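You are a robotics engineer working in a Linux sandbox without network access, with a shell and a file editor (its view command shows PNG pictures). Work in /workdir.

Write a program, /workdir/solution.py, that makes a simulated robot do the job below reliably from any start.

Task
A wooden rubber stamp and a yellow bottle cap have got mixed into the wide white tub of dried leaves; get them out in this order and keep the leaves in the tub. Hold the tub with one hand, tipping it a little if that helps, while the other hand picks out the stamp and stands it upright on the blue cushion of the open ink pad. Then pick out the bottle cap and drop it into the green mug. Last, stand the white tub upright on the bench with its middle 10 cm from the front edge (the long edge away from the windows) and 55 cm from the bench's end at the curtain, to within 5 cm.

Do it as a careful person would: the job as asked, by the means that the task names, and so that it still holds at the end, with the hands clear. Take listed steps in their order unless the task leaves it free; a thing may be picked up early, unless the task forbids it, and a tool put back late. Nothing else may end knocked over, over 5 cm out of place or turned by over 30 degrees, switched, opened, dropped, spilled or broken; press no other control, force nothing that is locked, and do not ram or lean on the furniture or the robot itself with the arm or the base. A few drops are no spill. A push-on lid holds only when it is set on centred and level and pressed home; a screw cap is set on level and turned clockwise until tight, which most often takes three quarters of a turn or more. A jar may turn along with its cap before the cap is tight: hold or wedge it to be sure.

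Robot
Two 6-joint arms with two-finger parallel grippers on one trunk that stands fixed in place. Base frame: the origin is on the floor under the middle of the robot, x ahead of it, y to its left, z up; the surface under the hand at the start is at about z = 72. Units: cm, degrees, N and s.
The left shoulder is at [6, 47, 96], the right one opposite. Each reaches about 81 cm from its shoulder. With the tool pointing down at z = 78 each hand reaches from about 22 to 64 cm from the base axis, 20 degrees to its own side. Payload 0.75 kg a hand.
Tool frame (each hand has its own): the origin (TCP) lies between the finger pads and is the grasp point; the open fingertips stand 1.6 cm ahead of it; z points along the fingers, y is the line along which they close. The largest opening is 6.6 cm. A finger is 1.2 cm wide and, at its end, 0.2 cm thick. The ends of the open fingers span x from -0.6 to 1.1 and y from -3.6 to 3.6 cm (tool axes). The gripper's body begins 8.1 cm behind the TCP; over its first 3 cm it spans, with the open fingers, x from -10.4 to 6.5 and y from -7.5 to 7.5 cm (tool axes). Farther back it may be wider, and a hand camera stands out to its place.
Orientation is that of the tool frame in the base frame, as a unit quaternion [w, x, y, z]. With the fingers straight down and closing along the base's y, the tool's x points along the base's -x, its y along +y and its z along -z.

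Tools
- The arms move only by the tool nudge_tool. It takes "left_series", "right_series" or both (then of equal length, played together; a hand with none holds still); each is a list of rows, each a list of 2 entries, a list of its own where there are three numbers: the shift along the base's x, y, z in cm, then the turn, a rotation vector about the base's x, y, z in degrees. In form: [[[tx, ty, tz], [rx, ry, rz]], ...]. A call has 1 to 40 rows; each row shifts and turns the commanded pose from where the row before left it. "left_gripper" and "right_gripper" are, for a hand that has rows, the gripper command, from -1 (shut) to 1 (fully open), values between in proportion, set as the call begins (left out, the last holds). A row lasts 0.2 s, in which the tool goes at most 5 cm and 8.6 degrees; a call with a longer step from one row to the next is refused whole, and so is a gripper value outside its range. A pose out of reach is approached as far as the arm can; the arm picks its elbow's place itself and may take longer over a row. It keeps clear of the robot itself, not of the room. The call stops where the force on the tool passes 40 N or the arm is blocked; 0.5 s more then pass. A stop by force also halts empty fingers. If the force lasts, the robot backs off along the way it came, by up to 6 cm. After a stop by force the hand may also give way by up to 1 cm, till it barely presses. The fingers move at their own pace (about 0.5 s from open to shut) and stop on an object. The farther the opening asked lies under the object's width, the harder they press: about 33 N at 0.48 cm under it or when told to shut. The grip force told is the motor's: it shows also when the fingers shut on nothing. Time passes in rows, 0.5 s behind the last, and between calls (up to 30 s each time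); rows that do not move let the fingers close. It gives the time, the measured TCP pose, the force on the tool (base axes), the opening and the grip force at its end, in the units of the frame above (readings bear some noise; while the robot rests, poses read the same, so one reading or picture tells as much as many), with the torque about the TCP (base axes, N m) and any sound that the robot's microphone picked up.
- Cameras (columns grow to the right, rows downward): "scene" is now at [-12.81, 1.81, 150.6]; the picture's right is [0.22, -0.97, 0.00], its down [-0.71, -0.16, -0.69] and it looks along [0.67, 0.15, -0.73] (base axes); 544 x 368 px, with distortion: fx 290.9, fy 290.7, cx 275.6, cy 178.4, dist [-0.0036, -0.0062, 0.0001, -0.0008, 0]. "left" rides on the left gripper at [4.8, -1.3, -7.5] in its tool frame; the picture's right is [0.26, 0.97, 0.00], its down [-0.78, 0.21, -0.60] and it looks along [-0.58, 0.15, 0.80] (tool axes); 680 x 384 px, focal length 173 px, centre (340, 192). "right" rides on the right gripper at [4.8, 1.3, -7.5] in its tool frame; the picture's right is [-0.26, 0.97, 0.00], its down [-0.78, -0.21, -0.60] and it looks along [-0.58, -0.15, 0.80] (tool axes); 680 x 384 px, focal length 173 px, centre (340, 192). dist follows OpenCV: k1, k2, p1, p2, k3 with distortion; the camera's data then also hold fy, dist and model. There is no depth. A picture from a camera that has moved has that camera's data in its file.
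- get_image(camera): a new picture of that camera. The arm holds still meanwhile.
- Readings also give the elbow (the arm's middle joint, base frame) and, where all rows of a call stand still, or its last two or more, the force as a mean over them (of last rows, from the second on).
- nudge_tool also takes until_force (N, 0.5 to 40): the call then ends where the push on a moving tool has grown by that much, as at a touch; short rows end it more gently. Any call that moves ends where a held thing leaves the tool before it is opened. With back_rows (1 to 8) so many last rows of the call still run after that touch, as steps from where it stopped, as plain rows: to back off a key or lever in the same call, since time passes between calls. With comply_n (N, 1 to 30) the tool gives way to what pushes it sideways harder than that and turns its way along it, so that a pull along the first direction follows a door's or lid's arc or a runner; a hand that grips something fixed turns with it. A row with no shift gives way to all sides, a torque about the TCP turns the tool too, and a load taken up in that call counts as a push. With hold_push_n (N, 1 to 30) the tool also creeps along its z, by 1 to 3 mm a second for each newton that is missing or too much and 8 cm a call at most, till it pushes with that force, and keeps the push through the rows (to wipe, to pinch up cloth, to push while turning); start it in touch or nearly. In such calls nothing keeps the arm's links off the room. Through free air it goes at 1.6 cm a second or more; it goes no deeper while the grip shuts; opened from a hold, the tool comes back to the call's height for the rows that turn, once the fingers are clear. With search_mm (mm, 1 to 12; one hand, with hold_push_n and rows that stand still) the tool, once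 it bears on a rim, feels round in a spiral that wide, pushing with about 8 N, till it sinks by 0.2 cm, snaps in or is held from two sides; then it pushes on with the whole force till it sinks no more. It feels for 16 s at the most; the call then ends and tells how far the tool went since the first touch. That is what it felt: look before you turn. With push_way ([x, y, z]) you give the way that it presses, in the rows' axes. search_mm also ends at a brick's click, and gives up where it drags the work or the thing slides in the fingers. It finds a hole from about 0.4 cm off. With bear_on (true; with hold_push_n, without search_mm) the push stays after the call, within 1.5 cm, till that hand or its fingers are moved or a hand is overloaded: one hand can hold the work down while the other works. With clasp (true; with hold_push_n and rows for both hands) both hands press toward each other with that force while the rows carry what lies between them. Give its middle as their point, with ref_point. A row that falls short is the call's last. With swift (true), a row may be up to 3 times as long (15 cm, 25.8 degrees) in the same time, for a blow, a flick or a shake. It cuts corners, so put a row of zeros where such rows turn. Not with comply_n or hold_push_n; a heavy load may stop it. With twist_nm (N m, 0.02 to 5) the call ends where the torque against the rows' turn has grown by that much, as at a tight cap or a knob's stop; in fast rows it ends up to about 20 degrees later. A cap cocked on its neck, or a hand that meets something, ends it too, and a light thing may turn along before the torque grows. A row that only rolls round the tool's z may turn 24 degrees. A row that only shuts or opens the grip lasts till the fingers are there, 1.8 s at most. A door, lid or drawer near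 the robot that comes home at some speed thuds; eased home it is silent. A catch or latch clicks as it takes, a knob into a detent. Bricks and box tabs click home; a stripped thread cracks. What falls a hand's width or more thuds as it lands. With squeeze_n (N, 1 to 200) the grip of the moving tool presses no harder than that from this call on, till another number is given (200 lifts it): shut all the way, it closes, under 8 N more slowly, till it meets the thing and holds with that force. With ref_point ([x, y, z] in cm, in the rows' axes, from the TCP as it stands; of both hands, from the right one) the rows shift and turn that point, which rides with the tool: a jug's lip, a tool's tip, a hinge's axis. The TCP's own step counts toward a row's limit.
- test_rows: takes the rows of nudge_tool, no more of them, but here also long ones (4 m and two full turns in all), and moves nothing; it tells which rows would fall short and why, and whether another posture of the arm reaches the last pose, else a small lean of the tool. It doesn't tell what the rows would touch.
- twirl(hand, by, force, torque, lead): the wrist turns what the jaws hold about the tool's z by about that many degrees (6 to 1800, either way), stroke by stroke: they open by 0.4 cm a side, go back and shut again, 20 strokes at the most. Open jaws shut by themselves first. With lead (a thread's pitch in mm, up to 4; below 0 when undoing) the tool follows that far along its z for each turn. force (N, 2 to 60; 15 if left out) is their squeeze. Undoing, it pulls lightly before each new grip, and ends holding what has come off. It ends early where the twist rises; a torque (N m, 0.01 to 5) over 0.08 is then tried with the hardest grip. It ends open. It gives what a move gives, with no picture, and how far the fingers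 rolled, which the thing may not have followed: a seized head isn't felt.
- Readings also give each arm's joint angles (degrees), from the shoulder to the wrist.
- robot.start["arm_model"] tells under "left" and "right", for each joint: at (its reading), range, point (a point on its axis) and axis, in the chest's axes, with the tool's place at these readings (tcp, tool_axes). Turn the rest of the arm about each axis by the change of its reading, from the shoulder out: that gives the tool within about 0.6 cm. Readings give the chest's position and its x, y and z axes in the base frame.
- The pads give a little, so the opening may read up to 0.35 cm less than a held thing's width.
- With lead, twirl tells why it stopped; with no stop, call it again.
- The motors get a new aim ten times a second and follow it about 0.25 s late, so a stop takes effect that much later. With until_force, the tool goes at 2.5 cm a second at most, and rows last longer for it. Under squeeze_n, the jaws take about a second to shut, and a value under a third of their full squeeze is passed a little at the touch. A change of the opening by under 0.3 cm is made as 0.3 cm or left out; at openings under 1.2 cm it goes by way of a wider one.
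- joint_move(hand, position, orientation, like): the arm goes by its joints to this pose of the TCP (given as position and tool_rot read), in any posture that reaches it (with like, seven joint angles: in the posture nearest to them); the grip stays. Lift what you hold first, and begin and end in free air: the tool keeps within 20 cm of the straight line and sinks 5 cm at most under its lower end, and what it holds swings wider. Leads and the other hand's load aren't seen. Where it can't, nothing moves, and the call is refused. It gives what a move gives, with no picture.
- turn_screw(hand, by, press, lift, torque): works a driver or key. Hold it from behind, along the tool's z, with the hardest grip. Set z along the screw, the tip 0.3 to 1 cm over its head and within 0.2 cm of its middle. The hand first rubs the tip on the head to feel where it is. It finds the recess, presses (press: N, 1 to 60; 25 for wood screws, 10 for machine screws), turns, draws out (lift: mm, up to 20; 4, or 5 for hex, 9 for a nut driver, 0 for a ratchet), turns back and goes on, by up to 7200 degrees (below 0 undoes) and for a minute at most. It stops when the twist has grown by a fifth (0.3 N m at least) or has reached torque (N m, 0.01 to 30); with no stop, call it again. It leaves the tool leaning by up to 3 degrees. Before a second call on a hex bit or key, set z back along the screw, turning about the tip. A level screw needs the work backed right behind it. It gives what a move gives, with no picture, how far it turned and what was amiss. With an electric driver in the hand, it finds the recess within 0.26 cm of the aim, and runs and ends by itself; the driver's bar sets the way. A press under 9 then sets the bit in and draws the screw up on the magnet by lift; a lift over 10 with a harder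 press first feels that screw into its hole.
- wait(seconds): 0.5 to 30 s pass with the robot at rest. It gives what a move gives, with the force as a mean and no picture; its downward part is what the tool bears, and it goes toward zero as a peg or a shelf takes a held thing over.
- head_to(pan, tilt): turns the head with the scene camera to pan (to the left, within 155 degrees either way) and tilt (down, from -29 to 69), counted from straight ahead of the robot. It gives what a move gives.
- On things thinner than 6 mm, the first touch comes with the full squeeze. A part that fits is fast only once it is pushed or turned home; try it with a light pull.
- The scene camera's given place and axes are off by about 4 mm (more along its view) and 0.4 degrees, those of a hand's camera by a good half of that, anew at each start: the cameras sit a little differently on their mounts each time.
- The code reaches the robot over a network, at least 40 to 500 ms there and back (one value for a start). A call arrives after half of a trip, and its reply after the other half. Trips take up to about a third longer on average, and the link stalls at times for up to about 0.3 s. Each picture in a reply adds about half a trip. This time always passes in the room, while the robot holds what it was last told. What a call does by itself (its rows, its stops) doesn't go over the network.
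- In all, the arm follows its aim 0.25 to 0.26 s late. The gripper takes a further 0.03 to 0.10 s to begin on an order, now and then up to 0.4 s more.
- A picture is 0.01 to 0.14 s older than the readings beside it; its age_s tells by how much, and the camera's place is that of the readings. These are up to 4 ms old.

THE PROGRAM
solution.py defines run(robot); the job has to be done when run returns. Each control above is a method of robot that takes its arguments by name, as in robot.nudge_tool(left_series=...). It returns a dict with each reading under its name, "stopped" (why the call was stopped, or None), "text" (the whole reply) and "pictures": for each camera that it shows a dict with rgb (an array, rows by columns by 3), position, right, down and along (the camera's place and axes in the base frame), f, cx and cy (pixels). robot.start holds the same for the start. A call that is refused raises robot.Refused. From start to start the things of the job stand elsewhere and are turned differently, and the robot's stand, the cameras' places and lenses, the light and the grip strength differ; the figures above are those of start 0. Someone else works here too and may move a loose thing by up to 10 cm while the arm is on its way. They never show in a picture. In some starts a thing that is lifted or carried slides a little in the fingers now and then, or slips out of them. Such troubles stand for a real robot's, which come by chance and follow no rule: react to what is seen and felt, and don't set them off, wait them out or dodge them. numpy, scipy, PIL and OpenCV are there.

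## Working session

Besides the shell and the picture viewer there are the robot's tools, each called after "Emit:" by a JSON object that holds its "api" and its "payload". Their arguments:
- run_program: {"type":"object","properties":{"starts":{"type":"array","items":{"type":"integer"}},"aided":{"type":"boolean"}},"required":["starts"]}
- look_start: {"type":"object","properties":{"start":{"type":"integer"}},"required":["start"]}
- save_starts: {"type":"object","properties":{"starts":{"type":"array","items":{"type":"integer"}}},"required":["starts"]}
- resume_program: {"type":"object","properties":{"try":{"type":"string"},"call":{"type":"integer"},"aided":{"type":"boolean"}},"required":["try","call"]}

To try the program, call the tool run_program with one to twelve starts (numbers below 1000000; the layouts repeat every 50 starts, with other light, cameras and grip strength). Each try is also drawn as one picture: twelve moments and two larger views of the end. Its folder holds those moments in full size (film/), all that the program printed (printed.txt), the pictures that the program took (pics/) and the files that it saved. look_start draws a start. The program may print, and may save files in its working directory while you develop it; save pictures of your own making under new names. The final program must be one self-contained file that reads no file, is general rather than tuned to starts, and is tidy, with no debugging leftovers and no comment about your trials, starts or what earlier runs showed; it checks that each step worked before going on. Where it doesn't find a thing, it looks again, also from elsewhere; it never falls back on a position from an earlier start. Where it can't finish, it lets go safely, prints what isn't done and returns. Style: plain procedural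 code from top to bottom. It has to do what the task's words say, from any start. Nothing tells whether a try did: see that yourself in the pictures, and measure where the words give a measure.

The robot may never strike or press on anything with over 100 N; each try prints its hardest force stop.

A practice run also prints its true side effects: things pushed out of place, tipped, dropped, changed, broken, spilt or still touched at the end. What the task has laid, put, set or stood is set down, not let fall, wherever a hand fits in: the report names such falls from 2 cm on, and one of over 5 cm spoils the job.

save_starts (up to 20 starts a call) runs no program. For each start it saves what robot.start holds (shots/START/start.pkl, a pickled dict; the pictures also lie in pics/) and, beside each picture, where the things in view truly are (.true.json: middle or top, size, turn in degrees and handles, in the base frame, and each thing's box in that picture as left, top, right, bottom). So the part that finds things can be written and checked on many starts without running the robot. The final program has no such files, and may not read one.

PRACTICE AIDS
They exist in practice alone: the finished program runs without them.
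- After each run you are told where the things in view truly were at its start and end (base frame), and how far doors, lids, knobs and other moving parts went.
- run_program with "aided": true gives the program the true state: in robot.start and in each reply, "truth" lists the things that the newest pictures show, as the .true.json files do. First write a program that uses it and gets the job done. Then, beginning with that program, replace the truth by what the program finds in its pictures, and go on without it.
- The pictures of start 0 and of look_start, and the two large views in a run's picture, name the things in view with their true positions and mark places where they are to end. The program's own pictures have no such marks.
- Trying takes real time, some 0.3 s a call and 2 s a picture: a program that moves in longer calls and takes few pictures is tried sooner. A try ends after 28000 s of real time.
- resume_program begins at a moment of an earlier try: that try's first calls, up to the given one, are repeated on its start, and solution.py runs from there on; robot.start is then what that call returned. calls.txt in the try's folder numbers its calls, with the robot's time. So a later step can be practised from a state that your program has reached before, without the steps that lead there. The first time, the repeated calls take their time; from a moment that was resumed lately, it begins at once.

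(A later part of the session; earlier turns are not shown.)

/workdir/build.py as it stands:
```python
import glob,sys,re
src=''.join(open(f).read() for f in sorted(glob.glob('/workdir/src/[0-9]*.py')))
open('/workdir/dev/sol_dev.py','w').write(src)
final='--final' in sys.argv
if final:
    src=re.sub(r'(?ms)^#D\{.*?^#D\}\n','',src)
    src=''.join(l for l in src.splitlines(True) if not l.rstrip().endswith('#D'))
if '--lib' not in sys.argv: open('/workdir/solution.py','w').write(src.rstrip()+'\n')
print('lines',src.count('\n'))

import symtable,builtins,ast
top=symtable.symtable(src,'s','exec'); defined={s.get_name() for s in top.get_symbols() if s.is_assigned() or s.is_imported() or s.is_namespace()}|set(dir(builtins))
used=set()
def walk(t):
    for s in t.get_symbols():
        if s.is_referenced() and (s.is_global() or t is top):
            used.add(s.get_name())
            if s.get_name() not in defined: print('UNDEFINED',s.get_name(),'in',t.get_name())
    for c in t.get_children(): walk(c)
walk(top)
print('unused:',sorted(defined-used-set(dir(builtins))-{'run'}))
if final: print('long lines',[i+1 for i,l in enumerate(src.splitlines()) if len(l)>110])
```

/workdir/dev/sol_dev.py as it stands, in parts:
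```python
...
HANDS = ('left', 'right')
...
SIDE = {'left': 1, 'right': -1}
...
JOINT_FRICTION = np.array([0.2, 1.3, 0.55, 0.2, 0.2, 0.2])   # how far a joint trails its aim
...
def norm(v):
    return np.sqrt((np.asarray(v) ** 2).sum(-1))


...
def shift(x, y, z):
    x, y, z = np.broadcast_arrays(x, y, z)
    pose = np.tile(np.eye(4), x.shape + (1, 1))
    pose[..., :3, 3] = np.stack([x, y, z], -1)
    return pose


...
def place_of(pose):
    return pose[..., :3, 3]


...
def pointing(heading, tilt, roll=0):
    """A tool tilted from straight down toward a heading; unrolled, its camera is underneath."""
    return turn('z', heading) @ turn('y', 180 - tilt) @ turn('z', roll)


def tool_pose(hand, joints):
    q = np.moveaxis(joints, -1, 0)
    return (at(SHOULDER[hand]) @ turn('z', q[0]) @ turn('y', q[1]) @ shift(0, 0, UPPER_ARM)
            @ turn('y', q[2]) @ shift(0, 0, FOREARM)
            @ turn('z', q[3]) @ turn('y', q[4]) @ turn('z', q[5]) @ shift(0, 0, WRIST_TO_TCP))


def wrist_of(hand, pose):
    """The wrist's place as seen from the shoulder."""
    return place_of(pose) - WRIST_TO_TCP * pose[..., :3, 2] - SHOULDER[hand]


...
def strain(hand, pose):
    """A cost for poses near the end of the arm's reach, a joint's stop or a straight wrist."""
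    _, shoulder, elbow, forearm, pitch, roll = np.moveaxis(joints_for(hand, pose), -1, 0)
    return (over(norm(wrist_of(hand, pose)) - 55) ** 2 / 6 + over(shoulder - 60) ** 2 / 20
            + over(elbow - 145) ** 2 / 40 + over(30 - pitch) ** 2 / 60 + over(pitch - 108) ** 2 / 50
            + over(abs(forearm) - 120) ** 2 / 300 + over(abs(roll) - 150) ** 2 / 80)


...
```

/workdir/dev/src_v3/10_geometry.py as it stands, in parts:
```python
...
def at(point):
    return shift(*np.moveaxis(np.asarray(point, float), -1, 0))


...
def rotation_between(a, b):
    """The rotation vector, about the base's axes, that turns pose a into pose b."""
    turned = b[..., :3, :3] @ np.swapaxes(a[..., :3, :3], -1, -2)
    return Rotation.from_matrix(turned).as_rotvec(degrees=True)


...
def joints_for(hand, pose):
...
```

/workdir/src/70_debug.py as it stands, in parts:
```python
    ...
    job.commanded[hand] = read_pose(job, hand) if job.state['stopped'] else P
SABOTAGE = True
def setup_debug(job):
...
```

```bash
cd /workdir && cat src/60_task.py; cat dev/ed.py dev/brief.py dev/leaves.py dev/show.py dev/fake.py
```

```text
# ----------------------------------------------------------------------------------- the tub

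def take_hold(job, hand, grip):
    """Pinch the tub's wall; False if the tub is elsewhere than planned for, or was missed."""
    planned = place_of(job.tub)
    park(job, OTHER[hand])
    set_fingers(job, hand, RIM_OPENING)
    survey(job)
    if norm(place_of(job.tub) - planned) > 2.5:
        return False
    travel(job, hand, plan_glance(job, hand, job.tub @ rim_grip(*grip), 'tub', 5))
    if see(job, hand, 'tub').found is None or norm(place_of(job.tub) - planned) > 2.5:
        return False
    if not travel(job, hand, job.tub @ rim_grip(*grip, 3.5)):
        return False
    see(job, hand, 'tub')
    if norm(place_of(job.tub) - planned) > 2.5:
        return False
    job.holder, job.grip = hand, grip
    if move(job, hand, job.tub @ rim_grip(*grip), pace=1.2):
        note(job, '   pinch', grip, 'off', place_of(inverse(job.tub @ rim_grip(*grip)) @ pose_now(job, hand)))  #D
        for opening in (2.35, 1.8, 1.25):   # shutting in one go would jolt the leaves
            set_fingers(job, hand, opening)
        set_fingers(job, hand, 0, squeeze=2)
        if 0.12 < set_fingers(job, hand, 0) < 1.5:
            see_only(job, hand)  #D
            return True
    let_go_of_tub(job)
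    return False


def let_go_of_tub(job):
    hand, job.holder = job.holder, None
    if hand is not None:
        set_fingers(job, hand, RIM_OPENING)
        raised = pose_now(job, hand) @ inverse(rim_grip(*job.grip)) @ rim_grip(*job.grip, 6)
        move(job, hand, raised, corrections=0)
        park(job, hand)


def carry_tub(job, end, yaw=None):
    """Carry the tub just above the bench to a spot and set it down there."""
    plan = min((plan_carry(job, hand, end, yaw) for hand in HANDS), key=lambda plan: plan.price)
    note(job, 'carry', plan)  #D
    hand = plan.hand
    if not take_hold(job, hand, plan.grip):
        return
    start, held, lift = job.tub, rim_grip(*plan.grip), shift(0, 0, 0.9)
    tubs = tub_path(start, plan.end, plan.yaw, plan.bow, np.linspace(0, 1, 13))
    if move(job, hand, lift @ start @ held, pace=0.6, corrections=1) and sweep(job, hand, lift @ tubs @ held):
        see_only(job, hand)  #D
        move(job, hand, tubs[-1] @ held, pace=0.5, corrections=1)
    note(job, '   width', opening_of(job, hand))  #D
    now = pose_now(job, hand) @ inverse(held)
    moved = shift(*place_of(now)[:2], place_of(start)[2]) @ turn('z', yaw_of(now)) @ inverse(start)
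    for name in [name for name in SOLIDS if in_tub(job, getattr(job, name))] + ['tub']:
        setattr(job, name, moved @ getattr(job, name))
    let_go_of_tub(job)
    survey(job)


# ------------------------------------------------------------------- taking the stamp or the cap

def prepare(job, hand, name, planner, with_hold, attempt):
    """Plan to take a thing and have the other hand hold the tub, if that is asked for.

    Gives the plan, or None if the tub was first moved to a handier place or nothing could be done.
    """
    plan = planner(job, hand, with_hold, False)
    note(job, 'plan', name, with_hold, plan.price, plan.best)  #D
    if in_tub(job, getattr(job, name)) and plan.price > min(1.7 + attempt, PRICE_LIMIT - 1):
        better = planner(job, hand, with_hold, True)
        note(job, 'plan moved', name, better.price, better.best)  #D
        if better.price < min(plan.price - 0.8, PRICE_LIMIT):
            carry_tub(job, place_of(better.tub)[:2], better.yaw)
            return None
    if plan.price > PRICE_LIMIT or with_hold and not take_hold(job, OTHER[hand], plan.grip):
        return None
    return plan


def back_off(job, hand, name):
    """Draw the fingers back along themselves until they are clear of the stamp or the cap."""
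    near = norm(place_of(pose_now(job, hand)) - place_of(getattr(job, name)))
    move(job, hand, pose_now(job, hand) @ shift(0, 0, -over(8 - near)), tolerance=1, corrections=0)


def pick(job, hand, name, planner, plan, squeeze):
    """Go to the stamp or the cap along the fingers, correcting by sight, and grip it.

    The grasp is planned anew until a look confirms it. Gives that plan, or None if nothing was gripped.
    """
    set_fingers(job, hand, plan.opening)
    for distance in (8, 4.5, 4.5, 4.5):
        arrived = travel(job, hand, getattr(job, name) @ plan.grasp @ shift(0, 0, -distance))
        change = refit(job, hand, name) if arrived else None
        if change is None:
            break
        if distance < 5 and change < 0.45:
            target = getattr(job, name) @ plan.grasp
            arrived = move(job, hand, target, pace=1.0)
            arrived = arrived and norm(place_of(pose_now(job, hand)) - place_of(target)) < 1.2
            note(job, '   gap', between_hands(hand, pose_now(job, hand), plan.opening, pose_now(job, OTHER[hand]), 0.9), 'off', place_of(inverse(target) @ pose_now(job, hand)))  #D
            see_only(job, hand)  #D
            if arrived and set_fingers(job, hand, 0, squeeze) > 1:
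                job.taken_at = pose_now(job, hand)
                return plan
            set_fingers(job, hand, plan.opening)
            break
        plan = planner(job, hand, False, False)
        note(job, 'replan', name, plan.price, plan.best)  #D
        if plan.price > PRICE_LIMIT:
            break
    back_off(job, hand, name)
    return None


def holds(job, hand):
    """Whether a hand still has what it took; the fingers shut when that slips out."""
    if opening_of(job, hand) < 1:
        note(job, 'LOST', hand)  #D
        see_only(job, hand)  #D
        job.load[hand] = NOTHING
    return len(job.load[hand]) > 0


def release(job, hand, opening):
    set_fingers(job, hand, opening)
    job.load[hand] = NOTHING
    move(job, hand, pose_now(job, hand) @ shift(0, 0, -7), corrections=0)


# --------------------------------------------------------------------------------- the stamp

def grasp_in_hand(job, hand, grasp):
    """Measure how the stamp hangs in the hand; gives the tool's pose in the stamp's frame."""
    tool, view = pose_now(job, hand), take_view(job, hand)

    def pose_for(x, y, z, swing, spin):
        return tool @ shift(x, y, z) @ turn('y', swing) @ inverse(grasp) @ turn('z', spin)

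    rough = fit_solid([view], 'stamp', pose_for, (1.2, 0.3, 1.2, 40, 90), 2500, prior=25).pose
    fit = fit_solid([view], 'stamp', lambda x, y, z, *angles: rough @ shift(x, y, z) @ twist(*angles),
                    (0.5, 0.5, 0.5, 12, 12, 12), prior=25)
    note(job, '   in hand', place_of(inverse(tool) @ fit.pose @ grasp), rotation_between(np.eye(4), grasp @ inverse(tool) @ fit.pose), fit.share, 'width', opening_of(job, hand))  #D
    draw(job, view, [apply(fit.pose, part) for part in STAMP_PARTS], 'in hand', True)  #D
    if fit.share > 0.55:
        grasp = inverse(fit.pose) @ tool
        job.load[hand] = apply(inverse(grasp), STAMP_POINTS)
    return grasp


def stand_stamp(job, hand, grasp):
    """Lift the stamp, tip the leaves off it, take it to the cushion, set it down and let go."""
    among_leaves = in_tub(job, job.stamp)
    job.stamp, job.load[hand] = None, apply(inverse(grasp), STAMP_POINTS)
    move(job, hand, shift(0, 0, STAMP_LIFT + 0.5) @ pose_now(job, hand), pace=1.2, tolerance=0.7)
    if among_leaves and holds(job, hand):
        poses = plan_tipping(job, hand, grasp)
        if sweep(job, hand, poses):
            job.state = job.robot.wait(seconds=0.7)
            see_only(job, hand)  #D
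            sweep(job, hand, poses[::-1])
    for attempt in range(4):
        if not holds(job, hand):
            return
        grasp = grasp_in_hand(job, hand, grasp)
        place = plan_placing(job, hand, grasp)
        travel(job, hand, plan_glance(job, hand, job.pad @ place @ grasp, 'pad', 4 + attempt))
        if see(job, hand, 'pad').moved < 3:
            break
        survey(job)
    travel(job, hand, shift(0, 0, 3) @ job.pad @ place @ grasp)
    for height in (1.2, -0.4):
        if not holds(job, hand):
            return
        grasp = grasp_in_hand(job, hand, grasp)
        move(job, hand, shift(0, 0, height) @ job.pad @ place @ grasp, pace=1.0, corrections=1)
    job.stamp = pose_now(job, hand) @ inverse(grasp)
    release(job, hand, FULL_OPENING)


def stands_on_cushion(job):
    corners = apply(inverse(job.pad) @ job.stamp, STAMP_PARTS[0])
    note(job, 'RESULT stamp', place_of(inverse(job.pad) @ job.stamp), wrap(yaw_of(job.stamp) - yaw_of(job.pad), 180), tilt_of(job.stamp))  #D
    return tilt_of(job.stamp) < 1 and (abs(corners[:, :2]) < np.array(CUSHION_SIZE) / 2 + 0.2).all()


def put_stamp(job):
    hand = 'left' if place_of(job.pad)[1] > place_of(job.mug)[1] else 'right'
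    for attempt in range(12):
        if not locate(job, hand, 'stamp'):
            raise Unfinished('the stamp was not found')
        if stands_on_cushion(job):
            return
        with_hold = in_tub(job, job.stamp) and attempt < 8
        plan = prepare(job, hand, 'stamp', plan_stamp, with_hold, attempt)
        plan = plan and pick(job, hand, 'stamp', plan_stamp, plan, squeeze=200)
        if plan:
            stand_stamp(job, hand, plan.grasp)
        let_go_of_tub(job)
    raise Unfinished('the stamp could not be stood on the cushion')


# ----------------------------------------------------------------------------------- the cap

def drop_cap(job, hand):
    """Lift the cap, take it just over the mug's mouth and let go; False if it slipped out before."""
    job.cap, job.load[hand] = None, np.vstack([circle(CAP_RADIUS + 0.3, z, 8) for z in (0.8, 2)])
    move(job, hand, pose_now(job, hand) @ shift(0, 0, -8), pace=1.5, corrections=0)
    see_only(job, hand)  #D
    for attempt in range(3):
        if not holds(job, hand):
            return False
        look_at(job, hand, 'mug', 9)
        load = apply(pose_now(job, hand), job.load[hand])
        step = place_of(job.mug) - (*load.mean(0)[:2], load[:, 2].min() - 0.8)
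        move(job, hand, at(step) @ pose_now(job, hand), pace=1.2)
        if see(job, hand, 'mug').moved < 1.2:
            break
    held = holds(job, hand)
    release(job, hand, CAP_OPENING + 0.6)
    return held


def cap_in_mug(job, hand):
    view = look_at(job, hand, 'mug', 7, steep=4)
    amount = patches(view, 'shaded yellow', np.r_[place_of(job.mug)[:2], BENCH + 1.8], 3, 0.8)[0][1]
    note(job, 'RESULT cap in mug', amount)  #D
    return amount > 0.1


def put_cap(job):
    hand = 'left' if place_of(job.mug)[1] > place_of(job.pad)[1] else 'right'
    job.cap = job.tub
    for attempt in range(12):
        if not locate(job, hand, 'cap'):
            if cap_in_mug(job, hand):
                return
            raise Unfinished('the cap was not found')
        with_hold = in_tub(job, job.cap) and attempt < 6
        plan = prepare(job, hand, 'cap', plan_cap, with_hold, attempt)
        plan = plan and pick(job, hand, 'cap', plan_cap, plan, squeeze=15)
        dropped = plan and drop_cap(job, hand)
        let_go_of_tub(job)
        if dropped and cap_in_mug(job, hand):
            return
    raise Unfinished('the cap could not be taken')


# ----------------------------------------------------------------------------------- the job

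def put_tub(job):
    for attempt in range(6):
        find_things(job, ['tub'])
        note(job, 'RESULT tub', place_of(job.tub)[:2] - job.goal, 'goal', job.goal)  #D
        if attempt > 0 and norm(place_of(job.tub)[:2] - job.goal) < 2.5:
            return
        carry_tub(job, job.goal)
    raise Unfinished('the tub does not stand at its place')


def clear_hands(job):
    """Put back what a hand still holds, let go of the tub and take both hands away."""
    for hand in HANDS:
        if len(job.load[hand]) and holds(job, hand):
            travel(job, hand, shift(0, 0, STAMP_LIFT) @ job.taken_at)
            move(job, hand, job.taken_at, pace=1.0)
            release(job, hand, CAP_OPENING)
    let_go_of_tub(job)
    for hand in HANDS:
        park(job, hand)


def run(robot):
    job = SimpleNamespace(robot=robot, state=robot.start, holder=None, grip=None, taken_at=None,
                          tub=None, pad=None, mug=None, stamp=None, cap=None, front=None, goal=None,
                          load={hand: NOTHING for hand in HANDS},
                          offset={hand: np.zeros(6) for hand in HANDS},
                          lag={hand: np.zeros(6) for hand in HANDS},
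                          spread={hand: np.diag(JOINT_DOUBT ** 2) for hand in HANDS})
    job.learnt_at = {hand: joints_now(job, hand) for hand in HANDS}
    job.eye = {hand: view_of(robot.start['pictures'][hand], inverse(read_pose(job, hand))) for hand in HANDS}
    job.pictures, job.drawn, job.moves = [], [], []  #D
    job.commanded = {hand: read_pose(job, hand) for hand in HANDS}  #D
    setup_debug(job)  #D
    steps = [('stand the stamp on the cushion', put_stamp), ('drop the cap into the mug', put_cap),
             ('stand the tub at its place', put_tub), ('check that the stamp still stands', put_stamp)]
    try:
        end = find_end(job, find_things(job, OUTLINES))
        job.stamp = shift(0, 0, 1) @ job.tub
        job.front = find_front(job)
        job.goal = np.array([job.front + GOAL_FROM_FRONT, end - GOAL_FROM_END])
        while steps:
            steps[0][1](job)
            steps.pop(0)
        print('Done: the stamp is on the cushion, the cap in the mug and the tub at its place.')
    except (Unfinished, robot.Refused) as trouble:
        print(f'Stopped, since {trouble}. Not done: ' + '; '.join(what for what, _ in steps) + '.')
    except Exception:  #D
        import traceback; traceback.print_exc(file=__import__('sys').stdout)  #D
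    clear_hands(job)
    dump(job)  #D
import glob
def sub(old, new):
    hits=[f for f in glob.glob('/workdir/src/*.py') if old in open(f).read()]
    assert len(hits)==1, (hits, old)
    s=open(hits[0]).read(); assert s.count(old)==1,('twice',old)
    s=s.replace(old,new); open(hits[0],'w').write(s)
def func(name, new):
    """replace a whole top-level function"""
    import re
    hits=[f for f in glob.glob('/workdir/src/*.py') if '\ndef '+name+'(' in open(f).read()]
    assert len(hits)==1,(hits,name)
    s=open(hits[0]).read(); a=s.index('\ndef '+name+'(')+1
    m=re.search(r'\n\n\n(?=\S)',s[a:]); b=a+m.start()+1 if m else len(s)
    if new: s=s[:a]+new.strip('\n')+'\n'+s[b:]
    else: s=s[:a]+s[b+2:]
    open(hits[0],'w').write(s)
def before(name, new):
    sub('\ndef '+name+'(', '\n'+new.strip('\n')+'\n\n\ndef '+name+'(')
import sys,glob,re
pat=sys.argv[2] if len(sys.argv)>2 else 'RESULT|STOP|LOST|plan|carry|gap|in hand|tipping|width'
for d in sorted(glob.glob('/workdir/runs/'+sys.argv[1]+'*'),key=lambda d:int(d.split('start')[1].split('_')[0])):
    print('==',d[14:],open(d+'/printed.txt').read().strip().replace('\n',' | ')[-200:])
    for l in open(d+'/log.txt'):
        if re.search(pat,l): print(re.sub(r' +',' ',l.rstrip())[:130])
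import sys,re,pickle,glob; sys.path.insert(0,'/workdir/dev')
import numpy as np, cv2
from sol_dev import *
def specks(p,front):
    v=view_of(p); im=v.rgb.astype(np.float32)
    g=im[...,1]
    top=g-cv2.medianBlur(v.rgb[...,1],7).astype(np.float32)
    ring=cv2.dilate(cv2.medianBlur(v.rgb.max(2),5),np.ones((7,7),np.uint8)).astype(np.float32)
    top=cv2.GaussianBlur(top,(0,0),0.7)
    q=np.int32(project(v,np.array([[front+1,-40,72],[front+27,-40,72],[front+27,42,72],[front+1,42,72]],float)))
    m=np.zeros(g.shape,np.uint8); cv2.fillConvexPoly(m,q,1)
    base=np.median(v.rgb.max(2)[m>0])
    med=cv2.medianBlur(v.rgb,7).astype(int)
    dark=cv2.dilate((med[...,0]-med[...,1]<2).astype(np.uint8),np.ones((7,7),np.uint8))
    ok=(m>0)&(ring<base+45)&(dark==0)&(top>11)&(top>=cv2.dilate(top,np.ones((3,3),np.uint8)))
    return ok.sum()
for run in sorted(sum([glob.glob('/workdir/runs/%s_*'%a) for a in sys.argv[1:]],[])):
    try: d=pickle.load(open(run+'/log.pkl','rb'))
    except Exception: continue
    L=open(run+'/log.txt').read().split('\n')
    if len(L)<30: continue
    front=[float(l.split()[2]) for l in L if ' front ' in l and 'None' not in l][0]
    sc=[p for p in d['pictures'] if np.asarray(p['rgb']).shape[1]==544]
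    ev=[];last=None;lastz=0
    for l in L:
        w=l.split()
        if len(w)<2: continue
        if w[1]=='survey' and w[0]!=last: last=w[0]; ev.append('S')
        if w[1]=='pinch': ev.append('p%+.0f'%float(w[3]))
        if w[1]=='width': ev.append('C')
        if w[1]=='tipping': ev.append('stamp')
        if w[1]=='RESULT' and w[2]=='cap': ev.append('cap')
        if w[1]=='SABOTAGE': ev.append('X')
    out=[];k=0
    for e in ev:
        if e=='S':
            out.append('[%d]'%specks(sc[k],front) if k<len(sc) else '[?]'); k+=1
        else: out.append(e)
    print(run.split('/')[-1],' '.join(out))
import sys,pickle,glob; sys.path.insert(0,'/workdir/dev')
from mont import mont
d=sorted(glob.glob('/workdir/runs/'+sys.argv[1]+'*'))[-1]
D=pickle.load(open(d+'/log.pkl','rb'))['drawn']
want=eval(sys.argv[2]) if len(sys.argv)>2 else range(999)
mont([im for n,im in D if n-1 in want],int(sys.argv[3]) if len(sys.argv)>3 else 4,scale=float(sys.argv[4]) if len(sys.argv)>4 else .55)
import sys,pickle,time; sys.path.insert(0,'/workdir/dev'); sys.path.insert(0,'/workdir')
from sol_dev import *
from tabulate import truth
np.set_printoptions(precision=1,suppress=True,linewidth=170)
def setpose(job,h,P):
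    q=Rotation.from_matrix(P[:3,:3]).as_quat()
    job.state[h+'_position']=place_of(P); job.state[h+'_tool_rot']=[q[3],*q[:3]]; job.state[h+'_width']=6.6
def fake(s):
    T=truth(s); job=SimpleNamespace(state={},load={h:NOTHING for h in HANDS},offset={h:np.zeros(6) for h in HANDS})
    for h in HANDS: setpose(job,h,shift(33,40*SIDE[h],100)@pointing(0,0))
    c=T['leaf tub']['centre']; job.tub=shift(c[0],c[1],77.6); job.stamp=job.tub@shift(1,.2,1)@turn('z',-89); job.cap=job.tub@shift(-2.3,-.1,-3.9)
    job.pad=at(T['pad']['top'])@turn('z',T['pad']['yaw'])
    m=T['mug']; job.mug=shift(*m['centre'][:2],81.5)@turn('z',m['yaw'])@shift(-1.9,0,0)
    b=T['packing bench']['top']; job.front=b[0]-35.5; job.goal=np.array([job.front+10,b[1]+11])
    job.state['time_s']=0
    st=pickle.load(open('/workdir/shots/%d/start.pkl'%s,'rb')); j0=SimpleNamespace(state=st)
    job.eye={h:view_of(st['pictures'][h],inverse(read_pose(j0,h))) for h in HANDS}
    return job
```

```bash
cd /workdir && sed -i 's/^SABOTAGE = True/SABOTAGE = False/' src/70_debug.py && cat dev/probe_burst.py; ls runs | tail -12; sed -n 296,322p runs/028_start23*/calls.txt | cut -c1-200; grep -n "pinch" -B8 -A8 runs/028_start23*/log.txt | tail -24 | cut -c1-170
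```

```text
import numpy as np, cv2
SQUEEZES = (6, 6, 12, 20, 200, 200)
def run(robot):
    ims = []
    def grab():
        g = robot.get_image(camera='right')
        T = g.get('truth') or []
        if isinstance(T, dict): T = T.get('things', T)
        return np.asarray(g['pictures']['right']['rgb']).copy(), [(t['centre'], t.get('tilt')) for t in T if t['name'] == 'leaf tub']
    for sq in SQUEEZES:
        robot.nudge_tool(left_series=[[[0, 0, 0], [0, 0, 0]]] * 2, left_gripper=-1, squeeze_n=sq)
        a, _ = grab()
        r = robot.wait(seconds=10)
        im, T = grab()
        d = np.abs(cv2.GaussianBlur(a, (0, 0), 1).astype(float) - cv2.GaussianBlur(im, (0, 0), 1))[70:170, 315:405].mean()
        print(sq, r['time_s'], r['left_position'], r['left_width'], r['left_grip_force'], r['left_force'], T, 'stir %.1f' % d)
        cv2.putText(im, str(sq), (4, 370), 0, 0.8, (255, 255, 0), 2); ims.append(im[:260, 160:])
    cv2.imwrite('sheet.png', np.vstack([np.hstack(ims[i:i + 2]) for i in range(0, 6, 2)])[..., ::-1])
024_start19
025_start20
026_start19
027_start20
028_start21
028_start22
028_start23
028_start24
028_start25
029_start23
030_start23
031_start23
296 509.0 s nudge_tool
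297 510.0 s nudge_tool
298 511.0 s nudge_tool
299 511.0 s get_image
300 515.6 s nudge_tool
301 516.5 s nudge_tool
302 516.6 s get_image
303 518.1 s nudge_tool
304 518.2 s get_image
305 519.9 s nudge_tool
306 520.8 s nudge_tool
307 521.8 s nudge_tool
308 522.9 s nudge_tool
309 523.9 s nudge_tool
310 525.0 s nudge_tool
311 527.1 s nudge_tool
312 528.1 s nudge_tool
313 528.1 s get_image
314 529.3 s nudge_tool
315 537.9 s nudge_tool
316 538.8 s nudge_tool
317 538.9 s get_image
318 542.7 s nudge_tool
319 543.7 s nudge_tool
320 544.7 s nudge_tool
321 544.7 s get_image
322 547.0 s nudge_tool
373-525.0    fingers left 1.25 -> 1.26 0.00 None
374-527.1    fingers left 0 -> 0.59 3.80 None
375-528.1    fingers left 0 -> 0.53 32.9 None
376-529.3    fingers right 4.05 -> 3.99 0.10 None
377-538.8    see right tub pic 75 [0.61 -1.90 0.20] share 0.55
378-538.8       learn right err [-0.61 1.90 -0.20 3.83 -0.50] offs [-2.37 -1.74 2.53 7.02 -0.28 -1.34]
--
416-586.0    glance tub [-1.83 -2.10 11.1] 0.75
417-592.2    move right 0 left [-0.05 -0.04 -0.82] [-0.85 0.58 -0.35]
418-593.1    move right 1 left [-0.02 0.05 -0.08] [0.05 -0.18 0.11]
419-593.1    see right tub pic 84 [0.58 0.18 -0.01] share 0.94
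420-593.1       learn right err [-0.58 -0.18 0.01 -2.93 2.09] offs [-2.06 -2.54 2.87 5.99 -0.86 -1.89]
421-595.0    see right tub pic 85 [0.54 0.01 0.18] share 0.64
422-595.0       learn right err [-0.54 -0.01 -0.18 -1.08 -0.07] offs [-1.76 -2.54 3.34 5.60 -1.40 -2.06]
423-596.9    move right 0 left [-0.07 -0.05 -0.03] [0.38 -0.43 -0.24]
424:596.9    pinch [92.5 -0.02 0.88] off [-0.00 -0.09 0.01]
425-598.3    fingers right 2.35 -> 2.38 0.10 None
426-599.5    fingers right 1.80 -> 1.78 0.10 None
427-600.4    fingers right 1.25 -> 1.26 0.00 None
428-602.3    fingers right 0 -> 0.24 3.90 None
429-603.2    fingers right 0 -> 0.17 32.5 None
430-604.7    move right 0 left [0.07 0.03 -0.08] [0.22 0.14 -0.05]
431-608.1    move right 0 left [-0.09 0.03 0.24] [0.06 -0.13 0.02]
432-609.0    move right 1 left [0.03 0.06 0.01] [0.22 -0.12 0.01]
```

```bash
cd /workdir && cat > dev/t20.py <<'EOF'
import sys,pickle,glob; sys.path.insert(0,'/workdir/dev')
from sol_dev import *
np.set_printoptions(precision=2,suppress=True,linewidth=170)
# strain of the front-edge pose for all tub places
for x in (39.6,44.6,49.6,52):
  for y in (-3.9,1.1,6.1):
    out=[]
    for hand in HANDS:
      for back,tilt in ((7,12),(7,20),(10,12)):
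        P=shift(-back,0,0)@shift(x,y,77.6)@pointing(-80*SIDE[hand],tilt)@shift(-2.5,0,-11)
        out.append('%s%d/%d %.1f(%.0f)'%(hand[0],back,tilt,strain(hand,P),norm(wrist_of(hand,P))))
    print(x,y,' '.join(out))
# commanded minus read against lag
M=[]
for run in glob.glob('/workdir/runs/023_*'):
    M+=pickle.load(open(run+'/log.pkl','rb'))['moves']
d=np.array([m[1]-m[2] for m in M]); lag=np.array([m[5] for m in M]); q=np.array([m[2] for m in M])
for j in range(6):
    print(j,[ (s,np.median(d[lag[:,j]*s>0.9,j]).round(2),d[lag[:,j]*s>0.9,j].std().round(2)) for s in (1,-1)])
EOF
python build.py --lib; python dev/t20.py
```

```text
lines 1552
unused: []
39.6 -3.9 l7/12 0.0(55) l7/20 0.0(51) l10/12 0.0(54) r7/12 0.0(49) r7/20 0.0(45) r10/12 0.0(47)
39.6 1.1 l7/12 0.0(51) l7/20 0.0(47) l10/12 0.0(49) r7/12 0.0(53) r7/20 0.0(49) r10/12 0.0(51)
39.6 6.1 l7/12 0.0(47) l7/20 0.0(43) l10/12 0.0(45) r7/12 0.6(57) r7/20 0.0(53) r10/12 0.1(56)
44.6 -3.9 l7/12 1.1(58) l7/20 0.0(54) l10/12 0.2(56) r7/12 0.0(51) r7/20 0.0(48) r10/12 0.0(50)
44.6 1.1 l7/12 0.0(54) l7/20 0.0(50) l10/12 0.0(52) r7/12 0.0(55) r7/20 0.0(51) r10/12 0.0(54)
44.6 6.1 l7/12 0.0(50) l7/20 0.0(46) l10/12 0.0(48) r7/12 5.4(59) r7/20 0.0(55) r10/12 1.4(58)
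49.6 -3.9 l7/12 14.3(60) l7/20 0.4(57) l10/12 2.9(59) r7/12 0.0(55) r7/20 0.0(51) r10/12 0.0(53)
49.6 1.1 l7/12 0.4(57) l7/20 0.0(53) l10/12 0.0(55) r7/12 2.0(58) r7/20 0.0(54) r10/12 0.4(56)
49.6 6.1 l7/12 0.0(53) l7/20 0.0(49) l10/12 0.0(51) r7/12 23.7(62) r7/20 2.1(58) r10/12 15.2(60)
52 -3.9 l7/12 23.0(62) l7/20 1.8(58) l10/12 9.8(60) r7/12 0.2(56) r7/20 0.0(53) r10/12 0.0(54)
52 1.1 l7/12 1.8(58) l7/20 0.0(55) l10/12 0.3(56) r7/12 7.5(60) r7/20 0.2(56) r10/12 1.4(58)
52 6.1 l7/12 0.0(55) l7/20 0.0(51) l10/12 0.0(53) r7/12 27.9(64) r7/20 8.1(60) r10/12 22.8(62)
0 [(1, np.float64(-0.04), np.float64(0.45)), (-1, np.float64(-0.22), np.float64(0.49))]
1 [(1, np.float64(0.76), np.float64(0.64)), (-1, np.float64(-1.53), np.float64(0.73))]
2 [(1, np.float64(0.74), np.float64(0.89)), (-1, np.float64(-0.67), np.float64(0.98))]
3 [(1, np.float64(0.33), np.float64(1.53)), (-1, np.float64(-0.45), np.float64(1.43))]
4 [(1, np.float64(-0.62), np.float64(1.16)), (-1, np.float64(-1.13), np.float64(1.2))]
5 [(1, np.float64(0.4), np.float64(1.45)), (-1, np.float64(-0.02), np.float64(1.42))]
```

```bash
cd /workdir && sed -n 358,378p runs/028_start23*/log.txt | cut -c1-170; cat > /tmp/q.py <<'EOF'
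import sys,pickle,glob; sys.path.insert(0,'/workdir/dev')
from sol_dev import *
np.set_printoptions(precision=2,suppress=True,linewidth=170)
M=pickle.load(open(glob.glob('/workdir/runs/028_start23*')[0]+'/log.pkl','rb'))['moves']
for i,m in enumerate(M):
    if m[0]=='left' and i>len(M)-60: print(i,place_of(tool_pose('left',m[2])),'cmd-read',m[1]-m[2],'lag',np.clip(m[5]+(m[3]-m[2])/JOINT_FRICTION,-1,1),m[6])
EOF
python /tmp/q.py | head -30; cat runs/031_start23/printed.txt
```

```text
511.0 survey tub [36.4 3.04 77.7] share 0.93
511.0 survey mug [40.9 -24.7 81.5] share 1.00
511.0 survey pad [42.6 23.5 73.4] share 0.76
511.0    glance tub [-1.55 5.03 5.00] 0.28
516.5    move left 0 left [-0.09 -0.02 -0.57] [0.23 0.26 -0.06]
516.5    see left tub pic 72 [0.24 -0.30 0.34] share 0.85
516.5       learn left err [-0.24 0.30 -0.34 1.24 -0.78] offs [0.32 -0.81 0.26 -0.04 0.38 -4.44]
518.1    see left tub pic 73 [0.09 0.04 0.03] share 0.63
518.1       learn left err [-0.09 -0.04 -0.03 0.12 -0.13] offs [0.27 -0.79 0.29 0.01 0.38 -4.55]
519.9    move left 0 left [-0.16 0.14 -0.63] [0.40 0.33 -0.05]
520.8    move left 1 left [-0.23 0.11 -0.59] [0.67 0.32 0.04]
521.8    move left 2 left [0.14 -0.09 0.11] [-0.42 -0.14 -0.00]
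521.8    pinch [-105.1 -44.5 0.24] off [-0.19 0.08 -0.00]
522.9    fingers left 2.35 -> 2.34 0.10 None
523.9    fingers left 1.80 -> 1.75 0.00 None
525.0    fingers left 1.25 -> 1.26 0.00 None
527.1    fingers left 0 -> 0.59 3.80 None
528.1    fingers left 0 -> 0.53 32.9 None
529.3    fingers right 4.05 -> 3.99 0.10 None
538.8    see right tub pic 75 [0.61 -1.90 0.20] share 0.55
538.8       learn right err [-0.61 1.90 -0.20 3.83 -0.50] offs [-2.37 -1.74 2.53 7.02 -0.28 -1.34]
132 [30.53 -2.43 86.52] cmd-read [ 0.5   3.49  3.98 -1.54 -6.76 -1.87] lag [-0.95  0.65 -1.    1.    1.   -0.82] 23
133 [30.61 -2.52 87.21] cmd-read [ 0.57  0.21  5.52 -1.6  -7.28 -2.34] lag [-0.65 -1.   -0.43  0.79  1.   -1.  ] 2
134 [31.11  1.05 79.89] cmd-read [ 0.61  3.05  1.9  -1.49 -5.98 -1.86] lag [-0.75 -0.49 -0.84  0.53  1.   -1.  ] 5
135 [31.86  1.02 76.89] cmd-read [ 0.78  6.73 -0.68 -1.73 -4.89 -1.39] lag [ 0.07  1.   -1.   -0.39  1.   -0.09] 5
136 [31.67  1.18 76.  ] cmd-read [ 0.48  6.45 -1.08 -2.04 -4.66 -0.92] lag [-1.    0.74 -1.   -1.    1.    1.  ] 2
137 [31.62  0.93 76.28] cmd-read [ 0.43  3.61 -0.14 -1.65 -5.11 -1.39] lag [-1.   -1.   -0.8   0.81  0.81 -0.87] 2
138 [31.5   1.2  76.78] cmd-read [ 0.63  3.4   0.87 -1.48 -5.16 -1.45] lag [-0.51 -1.    0.18  1.    1.   -0.84] 3
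139 [31.67  1.18 77.11] cmd-read [ 0.62  3.15  0.2  -1.69 -5.37 -1.52] lag [-0.5  -1.   -1.   -0.08  0.44 -0.99] 3
140 [36.81  8.24 77.52] cmd-read [-1.01  6.31  0.5   2.06 -7.16 -2.95] lag [-1.    0.14  1.    1.   -1.   -1.  ] 37
141 [37.19  7.83 76.95] cmd-read [-1.35  5.82  1.73  2.76 -8.36 -3.92] lag [-1.   -0.45  1.    1.   -1.   -1.  ] 5
142 [36.85  8.07 76.59] cmd-read [-1.33  5.57  1.33  2.82 -7.53 -4.15] lag [-0.82 -0.71  0.32  0.75  1.   -1.  ] 4
143 [36.72  9.6  81.66] cmd-read [-0.97  3.37  3.63  2.65 -8.74 -3.55] lag [ 0.55 -1.    1.    0.63  1.   -1.  ] 5
144 [ 33.42  39.88 100.23] cmd-read [  2.92   1.53   9.24  -2.57 -10.57   1.45] lag [ 1. -1.  1. -1. -1.  1.] 37
148 [40.52  9.12 80.98] cmd-read [ 0.87  9.03 -2.14 -8.24  1.32 10.31] lag [-1.    0.32 -0.83 -1.   -1.    1.  ] 18
149 [40.65  8.84 81.29] cmd-read [ 0.96  6.34 -0.96 -8.22  1.56 10.32] lag [-0.56 -1.    0.26  1.   -0.37 -1.  ] 2
150 [43.03  3.79 80.17] cmd-read [ 0.72  8.1  -2.58 -6.9   0.87  8.35] lag [-1.    0.67 -1.    1.   -1.   -1.  ] 4
151 [42.36  3.74 76.54] cmd-read [ 0.76  8.45 -2.73 -6.2   1.62  7.39] lag [-0.94  0.52  0.84  0.   -0.54 -0.74] 5
152 [42.29  3.71 76.58] cmd-read [ 0.96  5.69 -2.64 -6.89  2.11  8.3 ] lag [ 0.09 -1.   -0.29 -0.47  1.    0.41] 2
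153 [42.67  3.5  77.28] cmd-read [ 1.03  5.51 -2.66 -6.42  1.96  7.87] lag [ 0.52 -1.   -0.58  1.    0.1  -1.  ] 2
166 [44.11  3.84 83.24] cmd-read [ 1.04  4.4  -0.49 -7.76  0.93  9.31] lag [ 0.39 -1.   -1.    0.37  0.32 -1.  ] 5
167 [ 33.47  39.61 101.16] cmd-read [  2.92   1.65   9.45  -2.44 -10.35   1.82] lag [ 1.   -0.34  1.   -0.45 -1.   -1.  ] 20
168 [33.13 39.86 99.69] cmd-read [  2.85   4.16   8.73  -2.57 -10.97   1.74] lag [ 0.99  0.92  0.93 -1.   -1.   -1.  ] 2
183 [43.71 23.74 85.98] cmd-read [ 1.71  6.49  2.67 -6.33 -8.18  6.12] lag [ 0.04  1.   -1.   -1.    1.    1.  ] 12
184 [ 33.67  39.67 100.51] cmd-read [  2.92   1.54   9.61  -2.49 -10.83   2.45] lag [ 1.   -0.71  1.    1.   -1.   -0.12] 12
185 [33.12 39.99 99.2 ] cmd-read [  2.7    4.35   8.57  -2.32 -11.08   1.91] lag [ 0.31  0.8   0.36  0.99 -1.   -1.  ] 2
6 550.5 [43.17, 3.17, 78.39] 0.56 8.0 [2.2, -2.2, -5.2] [([38.3, 0.8, 75.3], 6)] stir 23.2
6 562.2 [43.21, 3.11, 78.57] 0.56 7.7 [2.2, -1.9, -3.5] [([38.3, 0.8, 75.5], 6)] stir 14.6
12 573.9 [43.22, 3.1, 78.66] 0.53 12.9 [1.1, -2.6, -3.1] [([38.3, 0.8, 75.6], 6)] stir 14.8
20 585.6 [43.28, 3.07, 78.79] 0.53 19.3 [1.6, -1.5, -2.9] [([38.4, 0.7, 75.7], 6)] stir 16.5
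200 597.2 [43.29, 3.1, 78.83] 0.49 33.3 [0.5, 0.3, -2.4] [([38.4, 0.8, 75.7], 6)] stir 16.1
200 609.1 [43.3, 3.09, 78.92] 0.49 33.0 [0.1, -0.7, -2.1] [([38.4, 0.8, 75.8], 6)] stir 13.9
```

```bash
cd /workdir && cat src/10_geometry.py > solution.py && cat >> solution.py <<'EOF'

def run(robot):
    st = robot.start
    w, x, y, z = st['left_tool_rot']
    P = at(st['left_position']); P[:3, :3] = Rotation.from_quat([x, y, z, w]).as_matrix()
    q = joints_for('left', P)
    lag = np.array([0.52, -1, -0.58, 1, 0.1, -1])
    a, b = tool_pose('left', np.array([q + JOINT_FRICTION * lag, q]))
    print(st['left_position'], place_of(b) - place_of(a))
    r = robot.nudge_tool(left_series=[[(place_of(b) - place_of(a)).tolist(), rotation_between(a, b).tolist()]])
    print('slack', r['left_position'])
    for op, sq in ((2.35, 200), (1.8, 200), (1.25, 200), (0, 2), (0, 200)):
        r = robot.nudge_tool(left_series=[[[0, 0, 0], [0, 0, 0]]] * 2, left_gripper=2 * op / 6.6 - 1, squeeze_n=sq)
    print('pinched', r['left_position'], r['left_width'])
    ims = []
    for k in range(6):
        g = robot.get_image(camera='left')
        T = g.get('truth') or []
        if isinstance(T, dict): T = T.get('things', T)
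        im = np.asarray(g['pictures']['left']['rgb']).copy()
        print(r['time_s'], r['left_position'], r['left_force'], [(t['centre'], t.get('tilt')) for t in T if t['name'] == 'leaf tub'])
        ims.append(im[:300, 100:580])
        r = robot.wait(seconds=12)
    cv2.imwrite('sheet.png', np.vstack([np.hstack(ims[i:i + 3]) for i in range(0, 6, 3)])[..., ::-1])
EOF
```

```text
(no output)
```

Emit:
{"api": "resume_program", "payload": {"try": "028_start23", "call": 307, "aided": true}}

```text
start 23: the program ran to its end; ended at 605 s after 18 calls; force stops 2, the hardest at 40 N; side effects: leaf tub is still touched; picture: runs/032_start23/film.png
truly, at the start (base frame, cm): leaf tub middle [49.6, -3.9, 74.8], turned -90.0 degrees; rubber stamp middle [50.6, -3.7, 76.3], turned -89.0 degrees; pad top [42.9, 23.1, 73.4], turned -106.0 degrees; mug middle [40.1, -26.9, 76.7], turned -127.0 degrees; packing bench top [63.5, -16.0, 72.0], turned -90.0 degrees; ink pad middle [46.4, 22.1, 72.8], turned -106.0 degrees; unsealed tea bag middle [64.9, 16.3, 72.5], its own corners [[67.1, 20.3, 72.6], [61.7, 19.6, 72.6], [62.7, 12.6, 72.5], [68.1, 13.4, 72.5]], 100% lying open; crimping iron jaw middle [65.1, 0.7, 73.5], turned to 16.0 degrees (shut 16.0, open 0.0)
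truly, at the end (base frame, cm): leaf tub middle [37.9, 1.1, 75.1], turned 74.0 degrees; rubber stamp middle [43.0, 22.5, 77.3], turned -100.0 degrees; pad top [42.9, 23.1, 73.4], turned -106.0 degrees; lid middle [38.2, 1.5, 73.5], turned -148.0 degrees; mug middle [40.1, -26.9, 76.7], turned -127.0 degrees; packing bench top [63.5, -16.0, 72.0], turned -90.0 degrees; ink pad middle [46.4, 22.1, 72.8], turned -106.0 degrees; dried leaf middle [62.4, 7.6, 72.4], turned 45.0 degrees; dried leaf middle [63.6, 8.8, 72.4], turned 8.0 degrees; crimping iron jaw middle [65.1, 0.7, 73.5], turned to 16.0 degrees (shut 16.0, open 0.0); unsealed tea bag middle [64.9, 16.3, 72.5], its own corners [[67.1, 20.3, 72.6], [61.7, 19.6, 72.6], [62.7, 12.6, 72.5], [68.1, 13.4, 72.5]], 100% lying open; mini crimping iron middle [68.2, -1.2, 73.5], turned 93.0 degrees; pocket scale middle [76.4, -1.7, 73.2], turned -96.0 degrees; scale lid middle [75.8, -7.7, 73.9], turned to 180.0 degrees (shut 0.0, open 180.0); plastic plate middle [81.5, 16.0, 73.4], turned -90.0 degrees; plastic spoon middle [81.9, 12.5, 73.0], turned 71.0 degrees
truly, parts that move: crimping iron jaw turns from 16 (shut) to 0 (open) degrees: 16 at the start, 16 to 16 on the way, 16 at the end; scale lid turns from 0 (shut) to 180 (open) degrees: 180 at the start, 180 to 180 on the way, 180 at the end
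[42.66, 3.5, 77.28] [-0.52543996  0.29774142 -1.42616676]
slack [42.79, 3.43, 77.43]
pinched [42.79, 3.44, 77.4] 0.53
528.8 [42.79, 3.44, 77.4] [-4.7, 3.2, 0.8] [([37.7, 1.3, 74.9], 1)]
541.5 [42.85, 3.26, 77.61] [-0.7, 0.5, 0.2] [([37.8, 1.2, 75.0], 2)]
554.1 [42.86, 3.25, 77.72] [-0.1, -0.7, 0.9] [([37.8, 1.1, 75.0], 3)]
566.8 [42.88, 3.24, 77.76] [0.2, -0.7, -0.5] [([37.8, 1.1, 75.0], 3)]
579.4 [42.9, 3.24, 77.79] [-0.4, -0.7, 0.3] [([37.8, 1.1, 75.1], 3)]
592.1 [42.91, 3.25, 77.81] [0.4, 0.2, 1.3] [([37.9, 1.1, 75.1], 3)]
```

View /workdir/runs/032_start23/sheet.png

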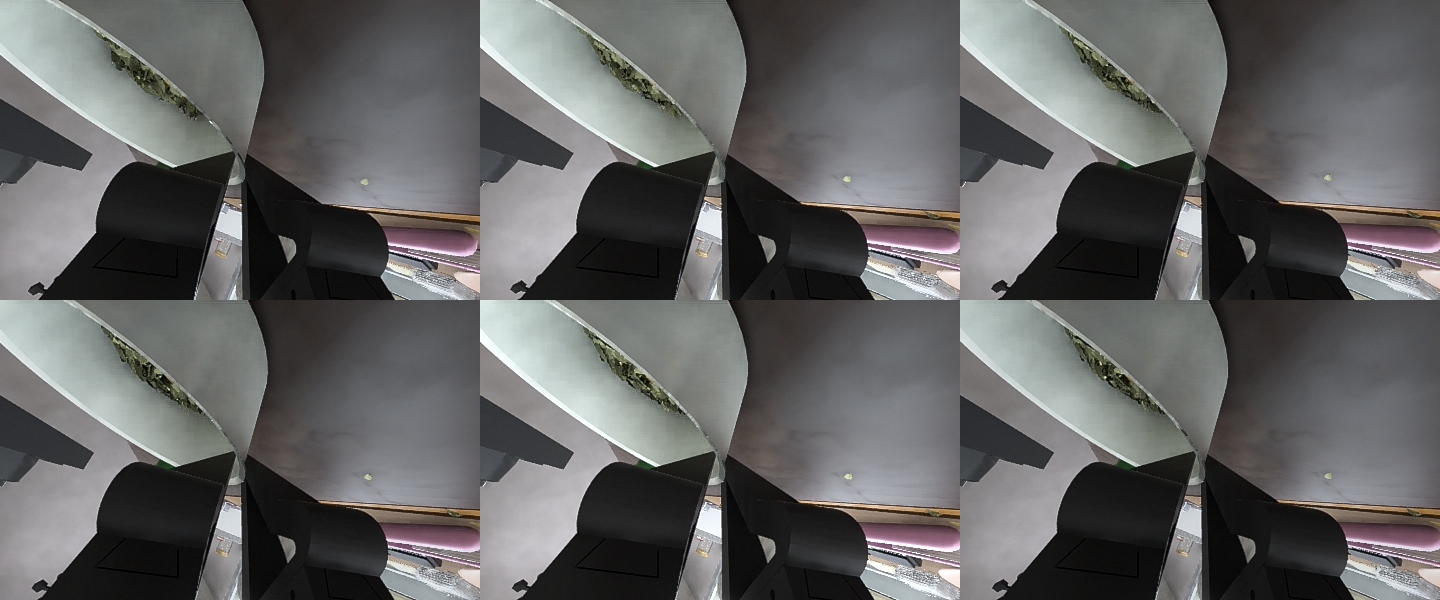

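```bash
cd /workdir && grep -h "see .* pad" runs/02[238]_*/log.txt | awk '{print $NF}' | sort -n | tr '\n' ' '; echo; grep -h -A1 "glance pad" runs/02[238]_*/log.txt | grep glance | awk '{print $NF}' | sort -n | tr '\n' ' '; echo; for f in runs/02[238]_*/log.txt; do echo $f $(awk '/glance pad/{g=1;p=$NF} g&&/see .* pad/{print p"/"$NF; g=0}' $f); done; grep -h "in hand" runs/023_*/log.txt | cut -c1-120; grep -h "see .* mug" runs/02[238]_*/log.txt | awk '{print $NF}' | sort -n | tr '\n' ' '
```

```text
-0.18 -0.18 -0.18 -0.18 -0.18 -0.18 -0.18 -0.18 -0.18 -0.16 -0.05 -0.02 0.05 0.06 0.09 0.09 0.09 0.09 0.09 0.12 0.12 0.12 0.13 0.13 0.13 0.14 0.14 0.14 0.15 0.15 0.15 0.15 0.16 0.16 0.17 0.18 0.20 0.20 0.21 0.21 0.22 0.23 0.23 0.23 0.23 0.23 0.23 0.23 0.23 0.23 0.23 0.24 0.24 0.24 0.25 0.25 0.25 0.25 0.25 0.25 0.25 0.25 0.26 0.26 0.26 0.26 0.27 0.27 0.27 0.28 0.28 0.28 0.28 0.28 0.28 0.28 0.29 0.30 0.30 0.30 0.30 0.30 0.30 0.30 0.30 0.30 0.30 0.31 0.31 0.31 0.31 0.31 0.31 0.31 0.32 0.32 0.32 0.32 0.33 0.33 0.33 0.34 0.34 0.35 0.35 0.36 0.36 0.37 0.37 0.37 0.38 0.40 0.40 0.41 0.42 0.44 0.45 0.46 0.50 0.54 0.55 0.58 0.59 0.62 0.65 0.67 0.68 0.69 0.69 0.70 0.70 0.71 0.71 0.71 0.71 0.72 0.72 0.72 0.72 0.72 0.73 0.74 0.75 0.75 0.75 0.76 0.76 0.76 0.76 0.76 0.77 0.78 0.78 0.79 0.79 0.79 0.79 0.79 0.80 0.80 0.80 0.80 0.81 0.82 0.82 0.82 0.82 0.83 0.84 0.85 0.85 0.85 0.86 0.86 0.87 0.87 0.87 0.88 0.88 0.88 0.88 0.88 0.88 0.88 0.88 0.88 0.89 0.89 0.89 0.89 0.89 0.90 0.90 0.90 0.90 0.90 0.91 0.91 0.92 0.93 0.93 0.93 0.93 0.94 0.94 0.96 0.99 
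0.45 0.67 0.68 0.70 0.79 0.84 0.85 1.19 1.21 1.35 1.52 2.28 2.77 32.7 45.8 53.1 58.8 
runs/022_start10/log.txt
runs/022_start11/log.txt
runs/022_start12/log.txt
runs/022_start13/log.txt
runs/022_start14/log.txt
runs/022_start15/log.txt
runs/022_start16/log.txt
runs/022_start17/log.txt
runs/023_start10/log.txt 0.79/0.93
runs/023_start11/log.txt 1.19/0.90
runs/023_start12/log.txt 0.45/0.65
runs/023_start18/log.txt 0.84/0.88
runs/023_start19/log.txt 0.70/0.73
runs/023_start20/log.txt 0.85/0.94 0.67/0.91
runs/028_start21/log.txt 1.35/0.54 32.7/0.23 45.8/0.13 53.1/-0.18 58.8/-0.18
runs/028_start22/log.txt 2.28/0.90 0.68/0.93
runs/028_start23/log.txt 2.77/0.91
runs/028_start24/log.txt 1.21/0.93
runs/028_start25/log.txt 1.52/0.86
136.7    in hand [-0.06 -0.01 -0.43] [-4.12 3.07 -0.94] 0.87 width 2.59
140.1    in hand [-0.03 0.05 -0.05] [-0.64 -0.49 -0.30] 0.91 width 2.59
 78.6    in hand [0.14 0.04 -0.97] [2.01 -0.59 -7.76] 0.97 width 2.45
 81.8    in hand [-0.00 -0.06 -0.10] [0.80 -0.85 0.51] 0.97 width 2.45
 88.3    in hand [0.40 -0.11 -0.84] [-0.30 3.16 -7.15] 0.97 width 2.51
 90.6    in hand [0.08 -0.03 -0.21] [-1.43 -3.74 0.71] 0.95 width 2.51
100.3    in hand [0.22 0.04 -0.48] [2.91 1.67 -1.02] 0.96 width 2.55
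102.9    in hand [0.03 0.00 0.02] [1.10 -0.61 0.75] 0.95 width 2.55
133.3    in hand [0.20 -0.13 -0.31] [0.25 6.52 0.99] 0.97 width 2.66
136.3    in hand [0.18 -0.09 -0.00] [-0.98 -3.94 -0.20] 0.96 width 2.66
138.4    in hand [0.39 -0.15 -1.14] [11.7 -3.62 15.2] 0.80 width 2.42
143.9    in hand [0.16 -0.10 -0.60] [-0.43 -5.48 11.0] 0.78 width 2.42
190.9    in hand [0.00 -0.06 0.08] [-1.18 0.45 -1.44] 0.77 width 2.57
195.0    in hand [0.22 0.01 -0.18] [-1.28 -4.72 -0.95] 0.75 width 2.57
0.01 0.55 0.56 0.56 0.60 0.61 0.62 0.63 0.64 0.65 0.65 0.66 0.69 0.69 0.69 0.69 0.71 0.71 0.72 0.73 0.74 0.74 0.74 0.75 0.78 0.82 0.82 0.82 0.82 0.85 0.85 0.85 0.86 0.86 0.87 0.88 0.89 0.90 0.90 0.91 0.93 0.93 0.94 0.95 0.95 0.96 0.97 0.97 0.97 
```

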